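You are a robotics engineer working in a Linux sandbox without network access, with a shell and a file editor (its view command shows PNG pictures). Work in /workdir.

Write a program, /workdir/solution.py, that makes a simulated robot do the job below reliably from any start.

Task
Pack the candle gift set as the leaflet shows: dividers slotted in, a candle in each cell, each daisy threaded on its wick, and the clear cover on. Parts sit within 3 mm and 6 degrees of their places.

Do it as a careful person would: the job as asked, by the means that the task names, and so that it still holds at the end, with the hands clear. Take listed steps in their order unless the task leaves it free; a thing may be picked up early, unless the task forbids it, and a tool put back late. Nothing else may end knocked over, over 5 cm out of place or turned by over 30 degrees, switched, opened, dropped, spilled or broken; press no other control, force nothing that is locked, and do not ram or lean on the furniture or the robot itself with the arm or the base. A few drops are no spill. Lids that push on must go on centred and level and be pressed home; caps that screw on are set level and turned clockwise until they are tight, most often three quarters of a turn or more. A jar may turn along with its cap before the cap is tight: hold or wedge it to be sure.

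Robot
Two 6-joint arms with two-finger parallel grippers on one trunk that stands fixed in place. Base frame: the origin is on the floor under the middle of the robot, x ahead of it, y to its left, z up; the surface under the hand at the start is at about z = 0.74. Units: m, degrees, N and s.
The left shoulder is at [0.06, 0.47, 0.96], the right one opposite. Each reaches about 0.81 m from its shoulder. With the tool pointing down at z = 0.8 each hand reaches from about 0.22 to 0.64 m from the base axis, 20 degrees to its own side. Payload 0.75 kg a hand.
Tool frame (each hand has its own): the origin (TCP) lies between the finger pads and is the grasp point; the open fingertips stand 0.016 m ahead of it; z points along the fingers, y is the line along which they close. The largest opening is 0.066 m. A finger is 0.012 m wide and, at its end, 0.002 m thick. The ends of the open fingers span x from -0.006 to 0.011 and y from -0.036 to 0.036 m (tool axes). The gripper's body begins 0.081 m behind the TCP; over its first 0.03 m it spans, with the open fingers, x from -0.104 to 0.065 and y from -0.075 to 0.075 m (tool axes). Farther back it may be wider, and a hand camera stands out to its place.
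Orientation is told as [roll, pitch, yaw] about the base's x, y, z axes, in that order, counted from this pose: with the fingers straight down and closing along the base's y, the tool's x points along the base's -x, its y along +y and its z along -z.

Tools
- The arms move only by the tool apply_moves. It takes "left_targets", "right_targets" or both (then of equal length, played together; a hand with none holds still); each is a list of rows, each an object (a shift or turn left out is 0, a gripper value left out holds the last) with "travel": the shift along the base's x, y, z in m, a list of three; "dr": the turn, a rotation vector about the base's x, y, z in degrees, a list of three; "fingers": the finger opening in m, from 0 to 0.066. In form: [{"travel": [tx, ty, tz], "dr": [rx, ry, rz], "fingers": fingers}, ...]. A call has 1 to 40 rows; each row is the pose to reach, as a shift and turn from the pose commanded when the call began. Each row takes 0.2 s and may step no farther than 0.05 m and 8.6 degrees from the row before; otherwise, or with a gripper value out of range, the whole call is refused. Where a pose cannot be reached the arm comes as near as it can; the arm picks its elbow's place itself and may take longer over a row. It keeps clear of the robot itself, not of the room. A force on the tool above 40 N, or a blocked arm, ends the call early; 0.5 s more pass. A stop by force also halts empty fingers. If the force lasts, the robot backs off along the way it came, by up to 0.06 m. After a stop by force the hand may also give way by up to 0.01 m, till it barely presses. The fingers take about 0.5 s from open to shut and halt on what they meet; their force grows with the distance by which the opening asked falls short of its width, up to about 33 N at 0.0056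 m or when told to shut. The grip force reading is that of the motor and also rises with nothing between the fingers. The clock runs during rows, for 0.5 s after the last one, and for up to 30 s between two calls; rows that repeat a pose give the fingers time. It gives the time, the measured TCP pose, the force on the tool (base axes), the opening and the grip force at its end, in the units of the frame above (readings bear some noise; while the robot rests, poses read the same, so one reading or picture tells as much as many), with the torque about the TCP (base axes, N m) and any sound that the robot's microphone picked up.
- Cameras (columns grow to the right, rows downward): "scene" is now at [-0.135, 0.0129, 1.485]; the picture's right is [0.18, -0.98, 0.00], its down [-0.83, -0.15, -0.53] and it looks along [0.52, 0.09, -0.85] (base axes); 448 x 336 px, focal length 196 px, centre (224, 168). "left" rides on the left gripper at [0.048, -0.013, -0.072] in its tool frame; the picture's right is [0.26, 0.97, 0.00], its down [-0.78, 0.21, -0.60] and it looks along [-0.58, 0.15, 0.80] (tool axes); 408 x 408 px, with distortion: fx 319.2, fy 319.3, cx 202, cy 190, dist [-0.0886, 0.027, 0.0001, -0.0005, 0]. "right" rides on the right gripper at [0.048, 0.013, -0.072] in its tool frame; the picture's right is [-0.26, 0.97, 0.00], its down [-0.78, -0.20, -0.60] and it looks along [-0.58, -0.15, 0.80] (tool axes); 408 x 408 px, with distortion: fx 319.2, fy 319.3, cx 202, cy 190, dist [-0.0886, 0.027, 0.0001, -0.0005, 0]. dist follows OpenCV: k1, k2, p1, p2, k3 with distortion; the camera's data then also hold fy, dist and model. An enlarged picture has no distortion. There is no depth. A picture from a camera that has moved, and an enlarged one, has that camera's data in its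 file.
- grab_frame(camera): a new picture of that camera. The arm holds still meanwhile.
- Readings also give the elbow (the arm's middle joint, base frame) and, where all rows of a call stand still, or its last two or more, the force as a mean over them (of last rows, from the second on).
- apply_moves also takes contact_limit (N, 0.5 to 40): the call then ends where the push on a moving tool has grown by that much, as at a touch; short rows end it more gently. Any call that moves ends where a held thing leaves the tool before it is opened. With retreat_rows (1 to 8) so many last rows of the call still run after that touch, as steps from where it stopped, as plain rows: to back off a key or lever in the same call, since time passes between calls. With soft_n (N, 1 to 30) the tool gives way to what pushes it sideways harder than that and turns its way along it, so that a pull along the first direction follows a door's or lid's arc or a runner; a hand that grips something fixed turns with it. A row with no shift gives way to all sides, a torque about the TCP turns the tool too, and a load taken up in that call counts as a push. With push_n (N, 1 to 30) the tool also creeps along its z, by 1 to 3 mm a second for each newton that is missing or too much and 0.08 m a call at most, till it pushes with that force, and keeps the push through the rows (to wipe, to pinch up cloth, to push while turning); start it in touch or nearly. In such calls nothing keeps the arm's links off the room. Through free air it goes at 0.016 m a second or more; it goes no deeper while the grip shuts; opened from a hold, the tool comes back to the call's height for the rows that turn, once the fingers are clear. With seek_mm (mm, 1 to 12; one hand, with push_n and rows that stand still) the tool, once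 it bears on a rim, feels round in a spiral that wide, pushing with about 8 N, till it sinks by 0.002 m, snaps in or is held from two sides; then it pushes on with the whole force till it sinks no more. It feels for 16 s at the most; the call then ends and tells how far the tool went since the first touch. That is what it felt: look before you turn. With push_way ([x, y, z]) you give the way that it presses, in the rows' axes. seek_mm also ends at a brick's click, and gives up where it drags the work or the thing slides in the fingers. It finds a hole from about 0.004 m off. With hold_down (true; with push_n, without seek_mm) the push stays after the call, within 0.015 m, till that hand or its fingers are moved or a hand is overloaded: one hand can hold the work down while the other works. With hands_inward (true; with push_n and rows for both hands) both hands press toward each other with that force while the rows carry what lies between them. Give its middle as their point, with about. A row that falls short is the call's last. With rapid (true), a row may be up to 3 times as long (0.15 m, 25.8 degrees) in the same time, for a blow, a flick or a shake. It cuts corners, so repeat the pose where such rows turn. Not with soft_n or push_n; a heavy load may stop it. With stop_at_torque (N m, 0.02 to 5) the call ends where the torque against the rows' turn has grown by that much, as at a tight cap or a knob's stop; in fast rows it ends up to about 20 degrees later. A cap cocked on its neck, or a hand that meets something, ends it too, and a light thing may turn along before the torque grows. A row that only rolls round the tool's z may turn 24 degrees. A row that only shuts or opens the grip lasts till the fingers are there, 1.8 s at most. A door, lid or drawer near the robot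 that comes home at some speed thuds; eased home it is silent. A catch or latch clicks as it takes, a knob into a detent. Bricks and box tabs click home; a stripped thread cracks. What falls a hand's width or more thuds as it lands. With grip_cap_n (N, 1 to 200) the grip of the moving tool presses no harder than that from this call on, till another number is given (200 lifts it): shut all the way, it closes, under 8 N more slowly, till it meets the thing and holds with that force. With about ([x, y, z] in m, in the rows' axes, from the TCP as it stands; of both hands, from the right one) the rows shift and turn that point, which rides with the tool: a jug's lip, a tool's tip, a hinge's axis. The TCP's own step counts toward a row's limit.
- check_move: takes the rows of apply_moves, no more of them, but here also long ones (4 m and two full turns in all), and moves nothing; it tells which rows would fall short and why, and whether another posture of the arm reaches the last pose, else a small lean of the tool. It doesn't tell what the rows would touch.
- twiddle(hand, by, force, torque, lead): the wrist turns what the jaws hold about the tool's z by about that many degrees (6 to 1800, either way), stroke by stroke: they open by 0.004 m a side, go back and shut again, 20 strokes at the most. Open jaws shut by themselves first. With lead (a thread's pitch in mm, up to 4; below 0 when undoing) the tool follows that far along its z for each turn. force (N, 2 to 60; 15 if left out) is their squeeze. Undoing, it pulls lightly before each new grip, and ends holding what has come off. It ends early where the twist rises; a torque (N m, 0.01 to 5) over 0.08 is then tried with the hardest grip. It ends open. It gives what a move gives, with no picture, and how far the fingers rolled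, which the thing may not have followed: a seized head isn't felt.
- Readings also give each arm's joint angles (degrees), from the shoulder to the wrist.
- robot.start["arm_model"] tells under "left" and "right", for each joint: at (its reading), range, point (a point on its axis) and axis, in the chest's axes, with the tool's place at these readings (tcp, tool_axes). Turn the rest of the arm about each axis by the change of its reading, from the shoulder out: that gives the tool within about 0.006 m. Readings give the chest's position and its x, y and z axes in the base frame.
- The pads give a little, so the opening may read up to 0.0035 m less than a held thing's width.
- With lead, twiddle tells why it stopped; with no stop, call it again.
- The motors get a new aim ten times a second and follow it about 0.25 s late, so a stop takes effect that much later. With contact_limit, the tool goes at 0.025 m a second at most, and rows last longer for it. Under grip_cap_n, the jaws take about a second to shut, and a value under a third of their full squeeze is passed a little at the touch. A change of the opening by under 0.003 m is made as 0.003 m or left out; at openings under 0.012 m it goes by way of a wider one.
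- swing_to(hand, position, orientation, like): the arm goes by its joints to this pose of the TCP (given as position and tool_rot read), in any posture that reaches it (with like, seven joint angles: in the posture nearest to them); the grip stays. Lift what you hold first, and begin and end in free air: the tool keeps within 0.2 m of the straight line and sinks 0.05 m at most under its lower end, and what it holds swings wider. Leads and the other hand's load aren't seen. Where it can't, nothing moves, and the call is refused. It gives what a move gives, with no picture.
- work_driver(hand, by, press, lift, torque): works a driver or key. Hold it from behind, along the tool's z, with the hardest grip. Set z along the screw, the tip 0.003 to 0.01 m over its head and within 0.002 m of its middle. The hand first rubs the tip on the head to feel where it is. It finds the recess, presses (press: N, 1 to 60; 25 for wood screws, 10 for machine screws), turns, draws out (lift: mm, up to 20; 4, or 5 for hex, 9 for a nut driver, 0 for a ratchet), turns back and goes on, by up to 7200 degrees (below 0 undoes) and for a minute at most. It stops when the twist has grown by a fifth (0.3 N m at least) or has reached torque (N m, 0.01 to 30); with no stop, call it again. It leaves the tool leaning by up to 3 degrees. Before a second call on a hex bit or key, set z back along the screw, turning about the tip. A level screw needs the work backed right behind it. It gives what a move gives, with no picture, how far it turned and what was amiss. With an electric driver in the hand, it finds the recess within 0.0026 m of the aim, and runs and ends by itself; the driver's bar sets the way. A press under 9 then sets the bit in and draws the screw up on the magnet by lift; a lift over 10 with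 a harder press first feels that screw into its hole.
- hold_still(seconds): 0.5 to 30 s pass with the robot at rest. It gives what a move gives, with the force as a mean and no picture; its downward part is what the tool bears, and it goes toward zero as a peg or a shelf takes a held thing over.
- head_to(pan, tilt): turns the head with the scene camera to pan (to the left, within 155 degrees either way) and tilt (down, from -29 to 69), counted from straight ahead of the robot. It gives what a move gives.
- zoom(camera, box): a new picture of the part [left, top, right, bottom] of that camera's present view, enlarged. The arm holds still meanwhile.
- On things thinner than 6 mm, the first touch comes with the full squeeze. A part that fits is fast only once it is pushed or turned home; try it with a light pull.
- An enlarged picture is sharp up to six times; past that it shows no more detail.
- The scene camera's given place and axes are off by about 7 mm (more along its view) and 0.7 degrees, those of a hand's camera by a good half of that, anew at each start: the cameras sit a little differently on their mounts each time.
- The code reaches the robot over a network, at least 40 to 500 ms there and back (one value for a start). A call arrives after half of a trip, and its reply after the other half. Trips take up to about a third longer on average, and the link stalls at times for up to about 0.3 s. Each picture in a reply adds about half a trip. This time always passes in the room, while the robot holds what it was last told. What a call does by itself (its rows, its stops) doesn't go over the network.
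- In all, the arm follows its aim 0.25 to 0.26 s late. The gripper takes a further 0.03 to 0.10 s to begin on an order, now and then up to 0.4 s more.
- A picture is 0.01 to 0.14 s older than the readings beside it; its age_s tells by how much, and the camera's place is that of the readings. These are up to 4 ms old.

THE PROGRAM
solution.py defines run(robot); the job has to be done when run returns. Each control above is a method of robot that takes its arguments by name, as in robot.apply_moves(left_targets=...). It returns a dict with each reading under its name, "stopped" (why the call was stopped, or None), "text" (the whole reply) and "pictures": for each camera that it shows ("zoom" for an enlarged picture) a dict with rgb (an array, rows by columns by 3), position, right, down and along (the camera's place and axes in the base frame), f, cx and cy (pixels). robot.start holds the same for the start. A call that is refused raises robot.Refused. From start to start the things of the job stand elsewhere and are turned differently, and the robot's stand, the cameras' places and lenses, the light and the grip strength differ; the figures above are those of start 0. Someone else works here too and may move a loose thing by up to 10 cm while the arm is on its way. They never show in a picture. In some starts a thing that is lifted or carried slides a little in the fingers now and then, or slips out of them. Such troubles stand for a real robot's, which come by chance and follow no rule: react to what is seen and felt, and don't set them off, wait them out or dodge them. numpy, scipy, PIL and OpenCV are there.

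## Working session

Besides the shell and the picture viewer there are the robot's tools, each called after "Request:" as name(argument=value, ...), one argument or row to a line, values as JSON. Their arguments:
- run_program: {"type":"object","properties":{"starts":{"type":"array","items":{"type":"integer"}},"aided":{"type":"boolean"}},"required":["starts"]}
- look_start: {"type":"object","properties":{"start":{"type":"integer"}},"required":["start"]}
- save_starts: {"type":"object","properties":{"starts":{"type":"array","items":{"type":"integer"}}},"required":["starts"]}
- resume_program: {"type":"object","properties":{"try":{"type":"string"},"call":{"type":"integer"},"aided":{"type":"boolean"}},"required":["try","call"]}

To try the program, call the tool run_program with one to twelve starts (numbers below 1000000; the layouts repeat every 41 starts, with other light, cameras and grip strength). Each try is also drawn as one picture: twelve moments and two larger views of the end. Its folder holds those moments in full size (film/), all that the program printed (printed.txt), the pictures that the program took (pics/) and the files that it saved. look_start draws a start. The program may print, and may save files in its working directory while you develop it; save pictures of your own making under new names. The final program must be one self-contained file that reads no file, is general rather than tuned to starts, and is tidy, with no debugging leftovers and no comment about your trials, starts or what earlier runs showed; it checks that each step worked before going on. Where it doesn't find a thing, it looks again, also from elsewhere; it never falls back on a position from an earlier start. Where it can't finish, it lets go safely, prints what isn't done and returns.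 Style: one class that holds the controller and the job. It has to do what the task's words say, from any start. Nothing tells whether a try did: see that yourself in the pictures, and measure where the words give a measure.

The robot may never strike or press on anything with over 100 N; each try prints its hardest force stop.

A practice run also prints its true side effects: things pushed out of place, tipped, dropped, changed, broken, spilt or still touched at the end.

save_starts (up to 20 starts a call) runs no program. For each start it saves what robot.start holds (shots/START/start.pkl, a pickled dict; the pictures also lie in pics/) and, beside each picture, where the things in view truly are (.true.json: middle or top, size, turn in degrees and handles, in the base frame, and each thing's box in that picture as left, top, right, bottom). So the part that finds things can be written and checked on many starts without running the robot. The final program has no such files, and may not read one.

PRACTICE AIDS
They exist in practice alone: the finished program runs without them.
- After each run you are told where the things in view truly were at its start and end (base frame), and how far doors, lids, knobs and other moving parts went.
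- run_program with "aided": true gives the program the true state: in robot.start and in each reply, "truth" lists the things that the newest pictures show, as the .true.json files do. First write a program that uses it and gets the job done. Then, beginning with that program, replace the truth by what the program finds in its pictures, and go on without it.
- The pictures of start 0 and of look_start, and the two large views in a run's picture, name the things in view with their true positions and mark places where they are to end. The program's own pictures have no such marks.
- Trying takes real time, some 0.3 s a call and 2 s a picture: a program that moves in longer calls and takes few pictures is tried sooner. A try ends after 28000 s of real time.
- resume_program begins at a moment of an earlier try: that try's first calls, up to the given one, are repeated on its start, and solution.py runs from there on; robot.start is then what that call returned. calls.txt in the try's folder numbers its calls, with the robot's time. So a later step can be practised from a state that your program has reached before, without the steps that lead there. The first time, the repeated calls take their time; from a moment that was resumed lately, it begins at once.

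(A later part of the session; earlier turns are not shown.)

```bash
cd /workdir; cat src/b_models.py; cat build.py; cat tmp/ed.py
```

```text
# ---------------------------------------------------------------------------- the things

SHADES = {  # typical colour of a side and of a top
    "tray": ((150, 80, 110), (215, 150, 185)), "board": ((100, 70, 45), (125, 115, 150)),
    "table": ((100, 100, 100), (190, 192, 195)), "wood": ((105, 80, 50), (160, 130, 90)),
    "card": ((140, 130, 120), (205, 205, 200)), "ribbon": ((170, 40, 85), (215, 55, 110)),
    "over bevel": ((185, 115, 150), (215, 150, 185)), "under bevel": ((150, 80, 110), (185, 115, 150)),
    "unknown": ((135, 120, 150), (135, 120, 150)), "screen": ((1, 1, 1), (1, 1, 1)),
}
FLOOR, WALL, PITCH = 0.005, 0.0274, 0.062   # the tray's floor and wall heights, and its cell size
CARD, THICK = 0.034, 0.0025                 # height and thickness of a divider


def box(middle, size, low, high, stuff):
    middle, half = np.array(middle, float), np.array(size) / 2
    return np.r_[middle - half, low], np.r_[middle + half, high], stuff


def tray_boxes():
    """The tray: its floor, its walls, whose outer edge is bevelled, and the ribs that take the dividers."""
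    boxes = [box((0, 0), (0.1412, 0.2652), 0, FLOOR, "tray")]
    for side in (1, -1):
        for inner, outer, top, stuff in ((0.0619, 0.0625, WALL, "tray"), (0.0625, 0.0633, WALL, "over bevel"),
                                         (0.0633, 0.0646, 0.0246, "under bevel")):
            middle, thick = side * (inner + outer) / 2, outer - inner
            boxes += [box((middle, 0), (thick, 2 * (outer + PITCH)), FLOOR, top, stuff),
                      box((0, middle + side * PITCH), (2 * outer, thick), FLOOR, top, stuff)]
        for (rib, thick, top), way in product(((0.00265, 0.0021, 0.021), (0.00425, 0.0011, 0.026)), (1, -1)):
            boxes.append(box((way * rib, side * 0.12175), (thick, 0.0043), FLOOR, top, "tray"))
            boxes += [box((side * 0.05975, k * PITCH + way * rib), (0.0043, thick), FLOOR, top, "tray") for k in (-1, 0, 1)]
    return boxes


def divider_boxes(long):
    """A divider that runs along y: a full strip, and a strip that the notches cut."""
    length, notches = (0.246, (-PITCH, 0, PITCH)) if long else (0.122, (0,))
    ends = [-length / 2] + [n + side * 0.00155 for n in notches for side in (-1, 1)] + [length / 2]
    full, cut = (0, CARD / 2) if long else (CARD / 2, 0)
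    return [box((0, 0), (THICK, length), full, full + CARD / 2, "card")] + [
        box((0, (a + b) / 2), (THICK, b - a), cut, cut + CARD / 2, "card") for a, b in zip(ends[::2], ends[1::2])]


def moved_boxes(boxes, frame):
    corners = [carry(frame, [low, high]) for low, high, _ in boxes]
    return [(c.min(0), c.max(0), b[2]) for c, b in zip(corners, boxes)]


STANDS = [level(-0.107, 0, 0)] + [level(-0.148, y, 0) for y in (-0.155, 0, 0.155)]   # on the board
SLOTS = [level(0, 0, FLOOR)] + [level(0, k * PITCH, FLOOR, 90) for k in (-1, 0, 1)]  # in the tray
GROUND = [box((0, 0), (2, 2), -0.02, 0, "board")]
TABLE_TOP = [box((0, 0), (2, 2), -0.03, TABLE - BOARD, "table")]


def stand_boxes():
    return [box(stand[:2, 3] + (side * 0.0048, end * (0.04 if k else 0.09)), (0.006, 0.012), 0, 0.012, "wood")
            for k, stand in enumerate(STANDS) for side in (1, -1) for end in (1, -1)]


def board_boxes(standing):
    """The work board and the dividers that stand on it, seen from the tray's usual place."""
    return [box((-0.06, 0), (0.318, 0.798), TABLE - BOARD, 0, "board")] + stand_boxes() + [
        part for k in standing for part in moved_boxes(divider_boxes(k == 0), STANDS[k])]


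def cast(eye, ways, low, high):
    """Distance to the first box that each ray meets, that box, and whether it meets its top."""
    scale = (1 / np.where(np.abs(ways) < 1e-9, 1e-9, ways)).T[..., None]
    a, b = scale * (low - eye).T[:, None], scale * (high - eye).T[:, None]
    entries = np.minimum(a, b)
    enter = entries.max(0)
    distance = np.where((enter < np.maximum(a, b).min(0)) & (enter > 0), enter, 9.0)
    first = np.arange(len(ways)), distance.argmin(1)
    return distance[first], first[1], entries[2][first] == enter[first]


def box_model(boxes, scenery=(), spacing=0.004):
    """Model of a thing made of boxes. Scenery stands behind it or hides it, and isn't fitted."""
    points, tangents = [], []
    for low, high, stuff in boxes:
        for axis, corner in product(range(3), product((0, 1), repeat=2)):
            length = high[axis] - low[axis]
            if length > 0.004:
                count, margin = int(length / (spacing * (3 if stuff == "board" else 1))) + 1, min(0.003 / length, 0.3)
                part = np.tile(np.insert(np.array(corner, float), axis, 0), (count, 1))
                part[:, axis] = np.linspace(margin, 1 - margin, count)
                points.append(low + part * (high - low))
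                tangents.append(np.tile(np.eye(3)[axis], (count, 1)))
    points, tangents = np.vstack(points), np.vstack(tangents)
    every = list(boxes) + list(scenery) + [box((0, 0), (4, 4), -0.3, -0.2, "unknown")]
    low, high = (np.array([b[k] for b in every]) for k in (0, 1))
    shades = np.log(np.array([SHADES[b[2]] for b in every]) + 8.0)
    screens = np.array([b[2] == "screen" for b in every])

    def model(view, place):
        pixels, normals = edge_normals(view, place, points, tangents)
        near = np.flatnonzero(sample(view.free, pixels) > 0.99)
        if not len(near):
            return points[near], tangents[near], points[near]
        eye = carry(inv(place), view.pose[:3, 3])
        (d1, box1, top1), (d2, box2, top2) = (
            cast(eye, rays(view, pixels[near] + side * normals[near]) @ place[:3, :3], low, high) for side in (0.2, -0.2))
        change = shades[box1, top1.astype(int)] - shades[box2, top2.astype(int)]
        shown = np.abs(np.minimum(d1, d2) - norm(points[near] - eye, axis=1)) < 0.002
        shown &= (norm(change, axis=1) > 0.1) & ~screens[box1] & ~screens[box2]
        return points[near[shown]], tangents[near[shown]], change[shown]

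    return model


def finger_model(opening):
    """The outline of the two fingers as the hand's own camera sees it, in the tool frame."""
    outline = 1e-3 * np.array([(-17.03, 3.85, -24), (-2.73, -0.1, 16), (6.97, -0.03, 16),
                               (6.97, 2.32, 16), (13.19, 14.8, -14)]) + (0, opening / 2, 0)
    points, tangents = [], []
    for side, (k, count) in product((1, -1), ((0, 24), (1, 7), (3, 20))):
        a, b = outline[k:k + 2] * (1, side, 1)
        points.append(np.linspace(a, b, count + 2)[1:-1])
        tangents.append(np.tile(side * unit(b - a), (count, 1)))
    points, tangents = np.vstack(points), np.vstack(tangents)
    return lambda view, place: (points, tangents, -np.ones_like(points))


RING = np.arange(2.5, 360, 5)
OUT, ALONG = circle(1, 0, RING), circle(1, 0, RING + 90)
WAX, WICK = 0.0491, 0.0691          # heights of a candle's wax and of its wick's tip
GLASS = (0, 0.007, 0.014, 0.021, 0.032, 0.047), (0.0123, 0.0128, 0.0168, 0.0193, 0.0205, 0.021)    # heights, radii
LID = 0.082                         # height of the cover's top
DARKER = -np.ones(3)
TINTS = {   # how each colour stands out from what is around it
    "ivory": (0.3, 1, 0.3), "lilac": (0, -1, 1), "ribbon": (0.35, -1, -0.55), "card": (-0.2, 1, -0.5),
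    "orange": (0.8, 0, -1), "pink": (1, -1, 0), "teal": (-1, 0.6, 0.3),
}


def facing(view, place, parts):
    """A model's edges out of parts: points, tangents, a way across, the change of colour that way, which show."""
    points, tangents, across, change = (
        np.vstack([np.broadcast_to(part[k], part[0].shape)[np.broadcast_to(part[4], len(part[0]))] for part in parts])
        for k in range(4))
    if not len(points):
        return points, tangents, change
    pixels, normals = edge_normals(view, place, points, tangents)
    side = ((project(view, carry(place, points + 1e-4 * across)) - pixels) * normals).sum(1)
    clear = (np.abs(side) * pixel_size(view, place[:3, 3]) > 2e-5) | ~change.any(1)
    return points[clear], tangents[clear], (np.sign(side)[:, None] * change)[clear]


def lobed(radius, swell, height, rise):
    """Points and tangents of a curve that follows a candle's six lobes."""
    def curve(angles):
        lobe = np.abs(np.cos(np.radians(3 * angles)))
        return circle(radius + swell * lobe ** 0.53, height + rise * lobe ** 0.6, angles)
    return curve(RING), unit(curve(RING + 0.5) - curve(RING - 0.5))


def candle_model(colour, packed):
    """The wax, the wick and the glass; the rim doesn't stand out once the candle is packed in its dark cell."""
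    wax, outer, inner = lobed(0.01866, 0.00133, WAX, 0), *(lobed(r, 0.00187, 0.0492, 0.00587) for r in (0.02084, 0.01896))
    heights = np.linspace(0.002, 0.046, 23)[:, None]

    def model(view, place):
        eye = carry(inv(place), view.pose[:3, 3])
        way, side = unit(eye - WAX * UP), unit(np.cross(UP, eye))
        near, above = OUT @ way, way[2] > 0.15
        shadow = inner[0] + (inner[0] - eye) * (inner[0][:, 2:] - WAX) / max(eye[2] - 0.056, 0.001)
        gap = ((shadow - wax[0]) * OUT).sum(1)
        lying, stem = tilt_of(place) > 30, np.linspace(WAX + 0.002, WICK - 0.002, 8)[:, None] * UP
        flat = lying or way[2] < 0.45
        tint, rim = np.array(TINTS[colour]) * (not flat), DARKER * above
        parts = [(*wax, -OUT, tint, above & (gap > 0.0012 * (not packed))), (*inner, -OUT, -DARKER if flat else tint, above & (gap < 0))]
        if not packed:
            parts += [(*outer, -OUT, rim, (way[2] > -0.15) | (near > -0.1)), (*inner, OUT, rim, above & (gap > 0))]
        shown = way[2] > -0.3 if flat else (stem[:, 2] - WAX) * norm(way[:2]) < 0.018 * way[2]
        parts += [(stem + 0.00123 * k * side, UP, k * side, tint, shown) for k in (1, -1)]
        parts += [(circle(0.00123, WAX, RING), ALONG, OUT, tint, above & (near > 0) & (RING % 30 < 5))]
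        if lying and way[2] < 0.75:
            profile = [heights * UP + np.interp(heights, *GLASS) * k * side for k in (1, -1)]
            parts += [(edge, unit(np.gradient(edge, axis=0)), -k * side, DARKER * (heights < 0.006), True) for edge, k in zip(profile, (1, -1))]
            parts += [(circle(0.0123, 0, RING), ALONG, UP, DARKER, (near * way[2] > 0) & (RING % 10 < 5)),
                      (circle(0.0128, 0.007, RING), ALONG, -UP, DARKER, (near > 0.2) & (RING % 10 < 5)),
                      (*wax, UP, tint, (near > 0.3) & (RING % 10 < 5))]
        return facing(view, place, parts)

    return model


def daisy_model(colour):
    """The hub with its hole and, from close by and aslant, the near rim of the base."""
    hub = {"orange": (0, 1, -0.3), "pink": (0.2, 1, -1), "teal": (1, 0.2, -1)}[colour]

    def model(view, place):
        eye = carry(inv(place), view.pose[:3, 3])
        near, steep = OUT @ unit(eye), unit(eye)[2]
        return facing(view, place, [
            (circle(0.002, 0.0091, RING), ALONG, OUT, (1, 1, 0.2), RING % 10 < 5),
            (circle(0.00509, 0.00838, RING), ALONG, -OUT, hub, near < 0.1),
            (circle(0.00509, 0.007, RING), ALONG, -OUT, hub, (near > 0.3) & (steep > 0.7)),
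            (circle(0.01236, 0.00072, RING), ALONG, -OUT, TINTS[colour], (near > 0.45) & (steep < 0.84) & (norm(eye) < 0.2))])

    return model


def prism(outline, half, axis):
    """The corners of the two faces of a body that is an outline (in mm) drawn out along an axis."""
    return 1e-3 * np.array([np.insert(np.array(outline, float), axis, end, 1) for end in (-half, half)])


def outline_model(prisms, tint, spacing):
    """Model of a thing of one colour that is made of prisms: its outline against whatever lies behind."""
    rims, points, tangents = [], [], []
    for faces in prisms:
        following = np.roll(faces, -1, 1)
        counts = (norm(following[0] - faces[0], axis=1) / 0.012).astype(int) + 1
        rims.append(np.hstack([np.linspace(faces[:, k], following[:, k], n, False, axis=1) for k, n in enumerate(counts)]))
        for a, b in list(zip(faces.reshape(-1, 3), following.reshape(-1, 3))) + list(zip(*faces)):
            count = int(2 * (norm(b - a) / spacing) ** 0.6) + 1
            points.append(np.linspace(a, b, count + 2)[1:-1])
            tangents.append(np.tile(unit(b - a), (count, 1)))
    points, tangents = np.vstack(points), np.vstack(tangents)

    def model(view, place):
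        cover = np.zeros(2 * np.array(view.free.shape), np.uint8)
        for rim in rims:
            world = carry(place, rim)
            ahead = ((world - view.pose[:3, 3]) @ view.pose[:3, 2] > 0.02).all(0)
            corners = np.round(32 * project(view, world)).astype(np.int32)
            for k in np.flatnonzero(ahead & np.roll(ahead, 1)):
                cv2.fillConvexPoly(cover, corners[[0, 0, 1, 1], [k - 1, k, k, k - 1]], 255, shift=4)
            for face in corners[:, ahead] if ahead.any() else ():
                cv2.fillPoly(cover, [face.copy()], 255, shift=4)
        pixels, normals = edge_normals(view, place, points, tangents)
        side = np.subtract(*(sample(cover, 2 * (pixels + k * normals)) / 255 for k in (1.2, -1.2)))
        shown = (np.abs(side) > 0.9) & ((carry(place, points) - view.pose[:3, 3]) @ view.pose[:3, 2] > 0.03)
        return points[shown], tangents[shown], side[shown, None] * np.array(tint)

    return model


def card_model(long):
    """A divider, with its cut corners and the funnels of its notches."""
    half, notches = (123, (-62, 0, 62)) if long else (61, (0,))
    notch = np.array([(-3.55, 34), (-1.55, 29), (-1.55, 17), (1.55, 17), (1.55, 29), (3.55, 34)])
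    end = np.array([(half - 2, 34), (half, 32), (half, 2), (half - 2, 0)])
    outline = np.vstack([notch + (y, 0) for y in notches] + [end, end[::-1] * (-1, 1)])
    return outline_model([prism(outline if long else (0, 34) - outline, 500 * THICK, 0)], TINTS["card"], 0.0012)


def ribbon_prisms():
    """The ribbon that runs round the cover, with its knot and two loops."""
    strips = [[(-69.1, 82), (69.1, 82), (69.1, 81), (-69.1, 81)]]
    strips += [[(x, 2.5), (x, 82), (x * 0.99, 82), (x * 0.99, 2.5)] for x in (-69.1, 69.1)]
    loop = np.array([(8, 86), (8, 92), (35, 95), (40, 92), (41, 88), (39, 84), (35, 83)])
    knot = [(-10, 82), (-10, 97), (-6, 101), (6, 101), (10, 97), (10, 82)]
    return [prism(strip, 7, 1) for strip in strips] + [prism(loop * (k, 1), 8, 0) for k in (1, -1)] + [prism(knot, 10, 0)]


@lru_cache(maxsize=None)
def model_of(kind, colour, packed=False):
    if kind == "cover":
        return outline_model(ribbon_prisms(), TINTS[colour], 0.0025)
    if colour == "card":
        return card_model(kind == "long divider")
    return daisy_model(colour) if kind == "daisy" else candle_model(colour, packed)


def colour_seen(view, kind, place):
    """The colour of a daisy's petals or of a candle's wax."""
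    ring = circle(0.009, 0.006 if kind == "daisy" else WAX - 0.003, RING)
    red, green, blue = np.median(sample(view.tone, project(view, carry(place, ring))), axis=0)
    if kind == "daisy":
        return "teal" if red < green else "orange" if blue < green else "pink"
    return "lilac" if (red + blue) / 2 - green > 0.23 else "ivory"


def fitted_tray(slots):
    return tray_boxes() + [part for k in slots for part in moved_boxes(divider_boxes(k == 0), SLOTS[k])]


@lru_cache(maxsize=None)
def tray_model(slots):
    return box_model(fitted_tray(slots), GROUND)


def screened(model, boxes, frame):
    """A model without the edges that some boxes hide."""
    low, high = (np.array([b[k] for b in boxes]) for k in (0, 1))

    def shown(view, place):
        points, tangents, change = model(view, place)
        eye = carry(inv(frame), view.pose[:3, 3])
        ways = carry(inv(frame) @ place, points) - eye
        keep = cast(eye, unit(ways), low, high)[0] > norm(ways, axis=1) + 0.002
        return points[keep], tangents[keep], change[keep]

    return shown
import sys,glob,pickle,zlib,base64
# build.py [dev files...] [state.pk] -> solution.py
text=''.join(open(f).read() for f in sorted(glob.glob('/workdir/src/*.py')))
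for f in sys.argv[1:]:
    if f.endswith('.pk'):
        d=pickle.load(open(f,'rb'))
        for v in [d['head']]+[a.lens for a in d['arms']]: v.rgb=v.tone=None
        text+='\nSTATE=%r\n'%base64.b64encode(zlib.compress(pickle.dumps(d)))
    else: text+='\n\n'+open(f).read()
open('/workdir/solution.py','w').write(text)
compile(text,'solution.py','exec'); print(len(text.splitlines()),'lines')
def edit(path,*pairs):
    p='/workdir/'+path;s=open(p).read()
    for a,b in zip(pairs[::2],pairs[1::2]):
        if isinstance(a,tuple):
            i=s.index(a[0]);j=s.index(a[1],i) if a[1] else len(s);s=s[:i]+b+s[j:]
        else:
            assert s.count(a)==1,(path,a,s.count(a));s=s.replace(a,b)
    open(p,'w').write(s)
```

```bash
cd /workdir; cat src/a_base.py src/c_arms.py
```

```text
"""Pack the candle gift set: dividers, candles, daisies and the clear cover.

Lengths are in metres, angles in degrees, and poses are 4 x 4 matrices. A "step" is a
shift and a rotation vector, six numbers in the axes of the pose that it is applied to.
"""
from functools import lru_cache
from itertools import product
from types import SimpleNamespace as Bag

import cv2
import numpy as np
from numpy.linalg import inv, norm
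from scipy.spatial.transform import Rotation

BOARD, TABLE = 0.749, 0.740         # heights of the work board and of the table under it
UP = np.array([0.0, 0.0, 1.0])
DOWN = np.diag([-1.0, 1.0, -1.0])   # axes of a tool that points straight down
TIP = 0.016                         # the fingertips stand this far ahead of the TCP
WRIST = 0.2                         # the wrist lies this far behind the TCP
WIDE = 0.066


# ---------------------------------------------------------------------------- geometry

def turn(vector):
    return cv2.Rodrigues(np.radians(np.asarray(vector, float)))[0]


def pose(place=(0.0, 0.0, 0.0), axes=np.eye(3)):
    result = np.eye(4)
    result[:3, :3], result[:3, 3] = axes, place
    return result


def level(x, y, z, yaw=0.0):
    return pose((x, y, z), turn((0, 0, yaw)))


def stepped(start, step):
    return start @ pose(step[:3], turn(step[3:]))


def step_between(start, end):
    relative = inv(start) @ end
    return np.r_[relative[:3, 3], Rotation.from_matrix(relative[:3, :3]).as_rotvec(degrees=True)]


def shifted(start, shift):
    return pose(start[:3, 3] + shift, start[:3, :3])


def twisted(frame, angle):
    return stepped(frame, (0, 0, 0, 0, 0, angle))


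def untwisted(frame, like):
    """The frame, turned about its own z to lie nearest to another."""
    return twisted(frame, step_between(frame, like)[5])


def carry(frame, points):
    return np.asarray(points, float) @ frame[:3, :3].T + frame[:3, 3]


def unit(vectors):
    return vectors / np.maximum(norm(vectors, axis=-1, keepdims=True), 1e-12)


def heading(vector):
    return np.degrees(np.arctan2(vector[1], vector[0]))


def tilt_of(frame):
    return np.degrees(np.arccos(np.clip(frame[2, 2], -1, 1)))


def circle(radius, height, angles):
    angles = np.radians(angles)
    return np.stack(np.broadcast_arrays(radius * np.cos(angles), radius * np.sin(angles), height), -1)


def lattice(xs, ys, zs):
    return np.array(list(product(np.atleast_1d(xs), np.atleast_1d(ys), np.atleast_1d(zs))), float)


HULL = np.vstack([lattice((-0.105, 0.04), (-0.078, 0.078), -0.076), lattice(0.07, (-0.03, 0.03), -0.064)])


def gripper_gap(points, opening):
    """Rough distance from points, given in the tool frame, to the gripper."""
    x, y, back = points[..., 0], np.abs(points[..., 1]), TIP - points[..., 2]
    up = np.clip(back, 0, 0.06)
    finger = np.max([-back, opening / 2 - y, 0.95 * (y - opening / 2 - 0.0015 - 0.4 * up),
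                     0.9 * (x - 0.004 - 0.5 * up), 0.9 * (-x - 0.004 - 0.4 * up)], axis=0)
    body = np.max([0.092 - back, y - 0.078, x - 0.04, -x - 0.105], axis=0)
    camera = np.max([0.08 - back, y - 0.03, x - 0.07, -x], axis=0)
    return np.min([finger, body, camera], axis=0)


# ---------------------------------------------------------------------------- pictures

def camera_pose(picture):
    u, _, v = np.linalg.svd(np.array([picture["right"], picture["down"], picture["along"]], float).T)
    return pose(picture["position"], u @ v)


def make_view(picture, place):
    """A picture with its lens and the camera's pose.

    `tone` is its logarithm, `grain` the doubled direction of its edges, and `free` marks the usable pixels.
    """
    tone = np.log(cv2.GaussianBlur(np.asarray(picture["rgb"], np.float32), (0, 0), 0.6) + 8)
    x, y = (cv2.Sobel(tone, cv2.CV_32F, 1 - k, k, scale=0.125) for k in (0, 1))
    grain = np.stack([(x * x - y * y).sum(2), (2 * x * y).sum(2)], -1) / ((x * x + y * y).sum(2, keepdims=True) + 0.0016)
    return Bag(rgb=np.asarray(picture["rgb"]), tone=tone, slopes=(x, y), grain=grain, free=np.ones(tone.shape[:2], np.float32), pose=place,
               focal=np.array([picture["f"], picture.get("fy", picture["f"])]),
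               centre=np.array([picture["cx"], picture["cy"]]) - 0.5,
               lens=np.array(picture.get("dist", np.zeros(5)), float))


def project(view, points):
    local = (points - view.pose[:3, 3]) @ view.pose[:3, :3]
    xy = local[..., :2] / np.maximum(local[..., 2:], 1e-3)
    if view.lens.any():
        k1, k2, p1, p2, k3 = view.lens
        x, y = xy[..., 0], xy[..., 1]
        r2 = np.minimum(x * x + y * y, 1.5)
        gain = 1 + r2 * (k1 + r2 * (k2 + r2 * k3))
        xy = np.stack([x * gain + 2 * p1 * x * y + p2 * (r2 + 2 * x * x),
                       y * gain + 2 * p2 * x * y + p1 * (r2 + 2 * y * y)], -1)
    return xy * view.focal + view.centre


def rays(view, pixels):
    flat = (np.asarray(pixels, float).reshape(-1, 1, 2) - view.centre) / view.focal
    xy = cv2.undistortPoints(flat, np.eye(3), view.lens).reshape(-1, 2)
    return unit(np.c_[xy, np.ones(len(xy))] @ view.pose[:3, :3].T).reshape(np.shape(pixels)[:-1] + (3,))


def sample(image, pixels):
    """Interpolated values of an image; zero outside it."""
    flat = np.asarray(pixels, np.float32).reshape(-1, 2)
    count = len(flat)
    flat = np.vstack([flat, np.zeros((1024 - count % 1024, 2), np.float32)]).reshape(-1, 1024, 2)
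    values = cv2.remap(image, flat, None, cv2.INTER_LINEAR).reshape((-1,) + image.shape[2:])
    return values[:count].reshape(np.shape(pixels)[:-1] + image.shape[2:])


def pixel_size(view, point):
    return norm(point - view.pose[:3, 3]) / view.focal[0]


def copied(view):
    return Bag(**{**vars(view), "free": view.free.copy()})


def off_centre(view, points):
    """How far points lie from a view's middle: 0.5 is its border."""
    return np.abs(project(view, points) / view.free.shape[::-1] - 0.5).max(-1)


def hide_points(view, points):
    """Rule out the part of a view that a convex body with these points covers."""
    ahead = (points - view.pose[:3, 3]) @ view.pose[:3, 2] > 0.01
    if ahead.any():
        outline = cv2.convexHull(np.clip(project(view, points[ahead]), -9000, 9000).astype(np.int32))
        cv2.fillConvexPoly(view.free, outline, 0)
        cv2.polylines(view.free, [outline], True, 0, 3)


def hide_edges(view, model, place):
    points, tangents, _ = model(view, place)
    ends = project(view, carry(place, points[:, None] + np.array([[-0.007], [0.007]]) * tangents[:, None]))
    cv2.polylines(view.free, np.clip(ends, -9000, 9000).round().astype(np.int32), False, 0, 4)


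def hide_fingers(view, tool, opening):
    blade = np.linspace([(-2.7, -0.2, 16), (7, -0.2, 16), (7, 2.5, 16)], [(-24.5, 5.6, -45), (10, 12, -45), (19.6, 28, -45)], 8)
    finger = 1e-3 * np.vstack([*blade, (-12, 80, -30), (-60, 80, -50), (-60, 12, -50)]) + (0, opening / 2, 0)
    pair = np.array([finger, finger * (1, -1, 1)])
    for solid in pair if opening > 0.008 else [np.vstack(pair)]:
        hide_points(view, carry(tool, solid))


def hide_arms(view):
    """Rule out the nearly black arms in the view of another camera."""
    light = cv2.blur(view.rgb.max(2), (3, 3))
    view.free[cv2.erode(light, np.ones((5, 5), np.uint8)) < 0.36 * np.median(light)] = 0


# ---------------------------------------------------------------------------- fitting
# A model is a function of a view and a pose. It gives the thing's edges that show in the
# view: points and tangents in the thing's own frame, and the change of colour across each,
# which is zero for an edge that may be lighter on either side.

def edge_normals(view, place, points, tangents):
    pixels = project(view, carry(place, points))
    along = project(view, carry(place, points + 1e-4 * tangents)) - pixels
    return pixels, unit(along[:, ::-1] * [-1, 1])


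def usable_edges(view, model, place):
    points, tangents, change = model(view, place)
    pixels, normals = edge_normals(view, place, points, tangents)
    keep = (sample(view.free, pixels + 2 * normals) > 0.99) & (sample(view.free, pixels - 2 * normals) > 0.99)
    return points[keep], pixels[keep], normals[keep], unit(change[keep])


def edge_offsets(view, pixels, normals, change, reach):
    """How far along each normal the picture shows that change of colour; NaN where it doesn't."""
    gap = max(1, int(reach / 5))
    along = 0.5 * np.arange(-int(2 * reach) - gap - 1, int(2 * reach) + gap + 2)
    line = pixels[:, None] + along[:, None] * normals[:, None]
    side = 1.5 * (normals[:, ::-1] * [1, -1])[:, None]
    colour = sum(np.exp(sample(view.tone, line + k * side)) for k in (-1, 0, 1))
    either = ~change.any(1, keepdims=True)
    profile = np.einsum("nkc,nc->nk", colour / colour.mean(1, keepdims=True), change + 0.5 * either)
    free = sample(view.free, line + side) * sample(view.free, line - side) > 0.99
    slope = np.where(free[:, 2 * gap:] & free[:, :-2 * gap], profile[:, 2 * gap:] - profile[:, :-2 * gap], np.nan)
    slope = np.where(either, np.abs(slope), slope)
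    before, here, after = slope[:, :-2], slope[:, 1:-1], slope[:, 2:]
    along = along[gap + 1:-gap - 1]
    peak = (here >= before) & (here > after) & (here > 0.025)
    merit = np.sqrt(np.where(peak, here, 0)) * np.exp(-(along / reach) ** 2)
    best = np.arange(len(merit)), merit.argmax(1)
    vertex = 0.25 * (before - after)[best] / np.minimum((before - 2 * here + after)[best], -1e-9)
    return np.where(merit[best] > 0, along[best[1]] + vertex, np.nan)


def fit(views, model, start, spread, reaches, prior=None, grain=0.00012):
    """Draw a model onto the edges in the views, searching `reaches` (m) to either side in turn.

    The pose may leave `prior` (or `start`) by steps spread @ u with u of about unit size.
    The result tells the pose, how sharply it is known, and what share of the edges agreed.
    """
    spread = np.diag(spread) if np.ndim(spread) == 1 else spread
    prior = start if prior is None else prior
    u = np.linalg.lstsq(spread, step_between(prior, start), rcond=None)[0]
    probes = np.diag([1e-5] * 3 + [0.01] * 3)
    place = stepped(prior, spread @ u)
    for reach in reaches:
        found, expected = [], 0
        for view in views:
            points, pixels, normals, change = usable_edges(view, model, place)
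            if len(points):
                size = pixel_size(view, carry(place, points.mean(0)))
                width = max(reach / size, 2.0)
                offsets = edge_offsets(view, pixels, normals, change, width)
                seen = np.isfinite(offsets)
                found.append((view, points[seen], (pixels + offsets[:, None] * normals)[seen], normals[seen],
                              max(width / 6, grain / size, 0.3)))
                expected += len(points)
        if sum(len(entry[1]) for entry in found) < 6:
            return Bag(pose=place, sharpness=np.zeros((6, 6)), share=0.0, count=0)

        def misses(trial):
            return np.concatenate([((project(v, carry(trial, p)) - at) * n).sum(1) / noise
                                   for v, p, at, n, noise in found])

        for _ in range(4):
            miss = misses(place)
            slopes = np.stack([(misses(stepped(place, p)) - miss) / p.sum() for p in probes], 1)
            weighted = slopes.T / (1 + miss ** 2) * min(1, 30 / len(miss))     # neighbouring points err alike
            sharpness = weighted @ slopes
            u -= np.linalg.solve(spread.T @ sharpness @ spread + np.eye(len(u)), spread.T @ weighted @ miss + u)
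            place = stepped(prior, spread @ u)
    count = int((np.abs(misses(place)) < 2).sum())
    return Bag(pose=place, sharpness=sharpness, share=count / expected, count=count)


def edge_strength(view, pixels, normals, change, width):
    """How strongly, from -1 to 1, the blurred picture shows each edge at each of many sets of pixels."""
    def blurred(image, where):
        return sample(cv2.GaussianBlur(image * view.free[..., None], (0, 0), width), pixels[:, where])

    signed, strength, (nx, ny) = change.any(1), np.zeros(pixels.shape[:2]), np.float32(normals.T)
    strength[:, signed] = 6 * width * sum(np.einsum("mnc,nc->mn", blurred(slope, signed), np.float32(change * n[:, None])[signed])
                                          for slope, n in zip(view.slopes, (nx, ny)))
    strength[:, ~signed] = 2.5 * np.einsum("mnc,cn->mn", blurred(view.grain, ~signed), np.array([nx * nx - ny * ny, 2 * nx * ny])[:, ~signed])
    return np.tanh(strength)


def sweep(view, model, start, shifts, blur, count=70):
    """How well a model matches a view when it is moved from a pose by each of many shifts."""
    points, tangents, change = model(view, start)
    some = np.random.default_rng(0).permutation(len(points))[:count]
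    if len(some) < 20:
        return np.zeros(len(shifts))
    normals = edge_normals(view, start, points[some], tangents[some])[1]
    pixels = project(view, carry(start, points[some]) + shifts[:, None])
    width = max(blur / pixel_size(view, start[:3, 3]), 0.7)
    return edge_strength(view, pixels, normals, unit(change[some]), width).mean(1)


def hunt(views, model, start, spread, blurs):
    """Search widely for a model's pose: draw many poses, keep the best, draw again among them."""
    spread = np.diag(spread) if np.ndim(spread) == 1 else spread
    chance = np.random.default_rng(0)
    draws, place = 1.3 * chance.standard_normal((2500, spread.shape[1])), start
    for blur in blurs:
        steps, merit = draws @ spread.T, -0.2 * (draws ** 2).sum(1)
        turns = Rotation.from_rotvec(steps[:, 3:], degrees=True).as_matrix()
        for view in views:
            points, _, normals, change = usable_edges(view, model, place)
            some = chance.permutation(len(points))[:250]
            if len(some):
                pixels = project(view, carry(start, points[some] @ turns.transpose(0, 2, 1) + steps[:, None, :3]))
                width = max(blur / pixel_size(view, start[:3, 3]), 0.7)
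                merit += edge_strength(view, pixels, normals[some], change[some], width).sum(1)
        best = draws[np.argsort(-merit)[:40]]
        place = stepped(start, spread @ best[0])
        scatter = chance.standard_normal((1000, 40)) @ (best - best.mean(0)) / 40 ** 0.5
        draws = np.vstack([best, best[chance.integers(0, 20, 1000)] + 0.8 * scatter])
    return place


def find(views, model, start, spread, blur, grain=0.00012):
    """Hunt for a model from a given blur down, and then fit it."""
    place = hunt(views, model, start, spread, blur * np.array([1, 0.5, 0.25, 0.15]))
    return fit(views, model, place, spread, blur * np.array([0.4, 0.2, 0.12]), start, grain)


def leeway(place, pivot, shifts, turns, spin=0.0, axes=np.eye(3)):
    """The spread of a pose that may shift along and turn about axes through a pivot, and spin about its own z."""
    local = place[:3, :3].T @ axes
    spread = np.block([[local * shifts, np.radians(np.cross(pivot, local.T).T) * turns], [0 * local, local * turns]])
    return np.c_[spread, (0, 0, 0, 0, 0, spin)]


# ---------------------------------------------------------------------------- the arms

JOINTS = [0, 1, 3, 4, 5, 6]     # the third of the seven joints is fixed
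REACH = 0.594                   # the farthest that the wrist goes from the shoulder
TRUNK = 0.185                   # the gripper's hull has to stay ahead of this x
# How far an arm may differ from its readings: joint zeros, a step of its foot, a step of its tool.
DOUBT = np.array([0.5, 0.7, 1.0, 2.5, 2.5, 2.5, 0.015, 0.015, 0.006, 0.1, 0.1, 1.0] + [0.001] * 3 + [0.2] * 3)


def read_pose(reply, hand):
    axes = Rotation.from_euler("xyz", reply[hand + "_tool_rot"], degrees=True).as_matrix() @ DOWN
    return pose(reply[hand + "_position"], axes)


def make_arm(start, hand):
    model, chest = start["arm_model"][hand], np.array(start["chest position"])
    u, _, v = np.linalg.svd(np.array(model["tool_axes"]).T)
    points, picture = np.array(model["point"])[JOINTS] + chest, start["pictures"][hand]
    mount = inv(read_pose(start, hand)) @ camera_pose(picture)
    return Bag(hand=hand, points=points, axes=unit(np.array(model["axis"])[JOINTS]), shoulder=points[1],
               zero=np.array(model["at"])[JOINTS], home=pose(model["tcp"] + chest, u @ v),
               limits=np.array(model["range"])[JOINTS], errors=np.zeros(18), spread=np.diag(DOUBT),
               stated_mount=mount, mount=mount, lens=make_view(picture, mount),
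               command=read_pose(start, hand), held=None, failures=[])


def forward(arm, joints):
    """The tool's pose as it would be read, and its shift and turn per degree of each joint."""
    frame, axes, points = np.eye(4), np.empty((6, 3)), np.empty((6, 3))
    for k in range(6):
        axes[k], points[k] = frame[:3, :3] @ arm.axes[k], carry(frame, arm.points[k])
        spin = turn(arm.axes[k] * (joints[k] - arm.zero[k]))
        frame = frame @ pose(arm.points[k] - spin @ arm.points[k], spin)
    frame = frame @ arm.home
    return frame, np.vstack([np.radians(np.cross(axes, frame[:3, 3] - points)).T, axes.T])


def inverse(arm, goal, joints):
    for _ in range(40):
        frame, slopes = forward(arm, joints)
        miss = step_between(frame, goal).reshape(2, 3) @ frame[:3, :3].T
        change = np.linalg.lstsq(slopes, miss.ravel(), rcond=None)[0]
        joints = joints + change * min(1, 15 / max(np.abs(change).max(), 1e-9))
        if np.abs(change).max() < 1e-3:
            return joints
    return None


def foot_of(arm, errors):
    shoulder = pose(arm.shoulder)
    return stepped(shoulder, errors[6:12]) @ inv(shoulder)


def true_tool(arm, joints, errors=None):
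    errors = arm.errors if errors is None else errors
    return stepped(foot_of(arm, errors) @ forward(arm, joints + errors[:6])[0], errors[12:])


def wrist_of(arm, tool):
    """The wrist's place from the shoulder, and the tool's roll out of the arm's plane."""
    wrist = tool[:3, 3] - WRIST * tool[:3, 2] - arm.shoulder - arm.errors[6:9]
    across = np.cross(UP, wrist)
    return wrist, np.degrees(np.arctan2(-across @ tool[:3, 0], across @ tool[:3, 1]))


def joints_for(arm, tool, near=None):
    """The joint readings at which the tool truly has this pose; None if there are none."""
    if near is None:
        wrist, roll = wrist_of(arm, tool)
        near = np.array([arm.axes[0, 2] * heading(wrist), 20, 80, 0, 60, -roll * arm.axes[5] @ arm.home[:3, 2]])
    goal = inv(foot_of(arm, arm.errors)) @ tool @ inv(stepped(np.eye(4), arm.errors[12:]))
    joints = inverse(arm, goal, near + arm.errors[:6])
    return None if joints is None else joints - arm.errors[:6]


def workable(arm, joints):
    """Whether a posture keeps off the trunk, off the joints' limits and off the wrist's dead point."""
    if joints is None:
        return False
    tool = forward(arm, joints)[0]
    wrist = carry(tool, (0, 0, -WRIST)) - arm.shoulder
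    return (norm(wrist) < REACH and norm(wrist[:2]) > 0.2 and carry(tool, HULL)[:, 0].min() > TRUNK
            and joints[4] > 18 and abs(joints[3]) < 100
            and (np.abs(joints - arm.limits.mean(1)) < np.diff(arm.limits)[:, 0] / 2 - 4).all())


def line(arm, joints, tool):
    """Postures that lead the tool straight from a posture to a pose; None if it can't follow."""
    start, postures = true_tool(arm, joints), [joints]
    step = step_between(start, tool)
    for share in np.linspace(0, 1, int(norm(step[:3]) / 0.02 + norm(step[3:]) / 10) + 2)[1:]:
        postures.append(joints_for(arm, stepped(start, share * step), postures[-1]))
        if postures[-1] is None:
            return None
    return np.array(postures)


def leaning(bearing, lean, roll=0.0):
    """Axes of a tool whose tip leans from straight down toward a compass bearing."""
    return turn((0, 0, bearing)) @ turn((0, -lean, 0)) @ DOWN @ turn((0, 0, roll))


def motor_lead(arm, joints, ways):
    """How far the motors must be told beyond a posture, against weight and against friction."""
    tool, slopes = forward(arm, joints)
    levers = np.degrees(slopes[2])
    wrist_lever = norm((tool[:3, 3] - WRIST * tool[:3, 2] - arm.shoulder)[:2])
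    sag = np.array([0, 0.066 - 2.4 * wrist_lever, -0.47, 2.6 * levers[3], 0.9 * levers[4], 0])
    return sag + ways * np.array([0.13, 0.22 - 0.55 * sag[1], 0.38, 0, 0, 0])


def seen_slopes(arm, joints, thing):
    """A fixed thing's pose in the hand camera's frame, and how it changes with the arm's errors."""
    seen = [inv(true_tool(arm, joints, arm.errors + probe) @ arm.mount) @ thing
            for probe in np.vstack([np.zeros(18), np.diag(DOUBT * 1e-3)])]
    return seen[0], np.stack([step_between(seen[0], other) for other in seen[1:]], 1) / (DOUBT * 1e-3)


def calibrate(arm, sightings, thing):
    """Find the arm's errors that best explain its sightings of a thing at a known place."""
    slack = np.diag(np.square([0.00025] * 3 + [0.1] * 3))
    for lap in range(4):
        normal, pull = np.diag(DOUBT ** -2), arm.errors / DOUBT ** 2
        for sighting in sightings:
            seen, slopes = seen_slopes(arm, sighting.joints, thing)
            miss = step_between(sighting.seen, seen)
            weight = sighting.sharpness @ inv(np.eye(6) + slack @ sighting.sharpness)
            sighting.strain = miss @ weight @ miss
            weight = weight / (1 + (lap > 1) * sighting.strain / 25)
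            normal, pull = normal + slopes.T @ weight @ slopes, pull + slopes.T @ weight @ miss
        arm.errors = arm.errors - np.linalg.solve(normal, pull)
    arm.spread = np.linalg.cholesky(inv(normal))


# Views of the board for learning an arm: the point aimed at, the tool's bearing, lean and roll, the range.
STUDIES = [(-0.05, 0.03, 0, 5, 0, 0.33), (-0.08, 0.1, 30, 20, 0, 0.3), (-0.06, 0.0, -50, 0, 0, 0.26),
           (-0.1, 0.12, 0, -15, 0, 0.24), (-0.06, 0.08, 0, 12, 80, 0.24), (-0.06, 0.05, 0, 12, -90, 0.24),
           (-0.02, -0.06, 0, 25, 0, 0.24), (-0.1, -0.08, 45, 5, 0, 0.22)]
```

```bash
cd /workdir; python3 score.py 042; cat an34.py
```

```text
042_start14 ['END t957'] STOP 1 LOST 1 FAILED ['candle', 'candle', 'daisy', 'daisy', 'candle', 'candle', 'candle', 'candle', 'candle', 'candle', 'candle', 'a']
     candle 0.2 148.0! 1.2 1.0 1.1 1.0 1.8 | daisy 121.4! 2.4 148.8! 0.5 1.2 | div z[0, 0, 0, 0]
042_start17 ['END t1248'] STOP 0 LOST 0 FAILED ['candle', 'candle', 'candle', 'candle']
     candle 0.2 0.8 1.3 1.3 1.0 0.3 1.6 | daisy 1.8 0.3 1.6 1.0 1.0 | div z[0, 0, 0, 0]
042_start4 ['END t1044'] STOP 0 LOST 0 FAILED ['candle', 'candle', 'daisy']
     candle 0.0 1.0 0.0 1.0 1.0 1.4 1.0 | daisy 1.4 1.4 1.0 1.0 1.0 | div z[0, 0, 0, 0]
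042_start42 ['END t1198'] STOP 0 LOST 0 FAILED ['candle', 'candle']
     candle 0.4 0.4 1.1 1.1 1.5 1.8 0.8 | daisy 1.1 1.9 1.1 0.8 0.4 | div z[0, 0, 0, 0]
042_start44 ['END t1299'] STOP 0 LOST 0 FAILED ['candle', 'candle', 'candle', 'candle']
     candle 0.8 1.3 0.3 1.0 0.8 2.0 2.0 | daisy 0.3 1.6 2.0 1.3 1.0 | div z[0, 0, 0, 0]
042_start46 ['END t1022'] STOP 0 LOST 0 FAILED ['candle', 'candle', 'candle', 'candle', 'candle']
     candle 0.0 2.2 1.4 1.4 0.0 0.0 1.0 | daisy 0.0 1.0 1.0 1.4 2.2 | div z[0, 0, 0, 0]
042_start48 ['END t989'] STOP 0 LOST 0 FAILED ['candle', 'candle']
     candle 0.3 1.0 1.3 0.8 0.8 1.2 0.3 | daisy 2.2 2.0 1.6 1.0 0.3 | div z[0, 0, 0, 0]
042_start49 ['END t1041'] STOP 0 LOST 0 FAILED ['candle', 'candle', 'candle']
     candle 1.0 0.0 1.0 1.0 1.0 0.0 1.4 | daisy 1.0 1.4 0.0 1.0 1.0 | div z[0, 0, 0, 0]
042_start51 ['END t1317'] STOP 0 LOST 0 FAILED ['candle', 'candle', 'candle', 'candle', 'candle', 'candle']
     candle 1.3 1.6 2.0 1.6 2.0 1.5 2.0 | daisy 1.0 1.3 1.7 0.3 1.6 | div z[0, 0, 0, 0]
042_start56 ['END t995'] STOP 0 LOST 0 FAILED ['candle', 'candle']
     candle 1.0 1.2 0.3 1.0 0.8 0.7 1.0 | daisy 1.0 1.2 1.3 0.3 1.7 | div z[0, 0, 0, 0]
042_start60 ['END t1346'] STOP 0 LOST 0 FAILED ['candle', 'candle', 'candle', 'candle', 'candle', 'candle', 'candle']
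     candle 1.3 1.0 1.6 1.6 1.7 2.6 0.6 | daisy 1.2 1.5 1.3 1.2 1.0 | div z[0, 0, 0, 0]
042_start9 ['END t970'] STOP 0 LOST 0 FAILED ['candle', 'candle']
     candle 0.4 0.8 1.5 1.3 1.5 1.9 1.3 | daisy 2.4 0.8 1.3 1.8 1.9 | div z[0, 0, 0, 0]
exec(open('load.py').read())
import re
num=lambda s:np.array(s.split(),float)
R=[]
for run in sorted(glob.glob('runs/042_*')+glob.glob('runs/040_*')):
    for blk in open(run+'/log.txt').read().split('--- ')[1:]:
        if 'plan daisy' not in blk or 'direct' not in blk or 'confirm' not in blk or 'seated' not in blk: continue
        a,b=blk.rsplit('seated',1);vg=re.findall(r'v(\d+) held',a)[-1];vc=re.findall(r'v(\d+) tray',b)[0]
        g,c=(pickle.load(open(glob.glob(f'{run}/v{n}_*.pkl')[0],'rb')) for n in (vg,vc))
        lined=num(re.findall(r'lined \[(.*?)\]',a)[-1]);seat=num(re.findall(r'\[(.*?)\]',b)[0])
        zs=g['tool'][2,3]*1e3-(25+lined[2]-seat[2]);lean=180-tilt_of(g['tool'])
        T=[t for t in g['truth'] if 'daisy' in t['name'] and norm(np.array(t['centre'])-carry(g['tool'],(0,0,.012)))<.03]
        dz=(T[0]['centre'][2]-.807)*1e3-(25+lined[2]) if T else np.nan
        tip=carry(g['tool'],lattice((-.003,.007),0,TIP))[:,2].min()*1e3-(25+lined[2]-seat[2])-803.1
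        R.append((lean,seat[2],dz,tip,c['tool'][2,3]*1e3-zs-20-30*np.cos(np.radians(lean)),c['opening']*1e3,norm((g['tool'][:3,3]-(.06,.47*(1 if g['hand']=='left' else -1),0))[:2])*1e3))
        if R[-1][4]<-4 or R[-1][5]<60: print(run,vc,np.round(R[-1],1))
R=np.array(R);print(len(R),'lean seat true-est tip resid opening range');print(np.nanmean(R,0),np.nanstd(R,0),np.nanmin(R,0),np.nanmax(R,0),sep='\n')
print(np.sort(R[:,3])[:20],np.sort(R[:,4])[:20])
```

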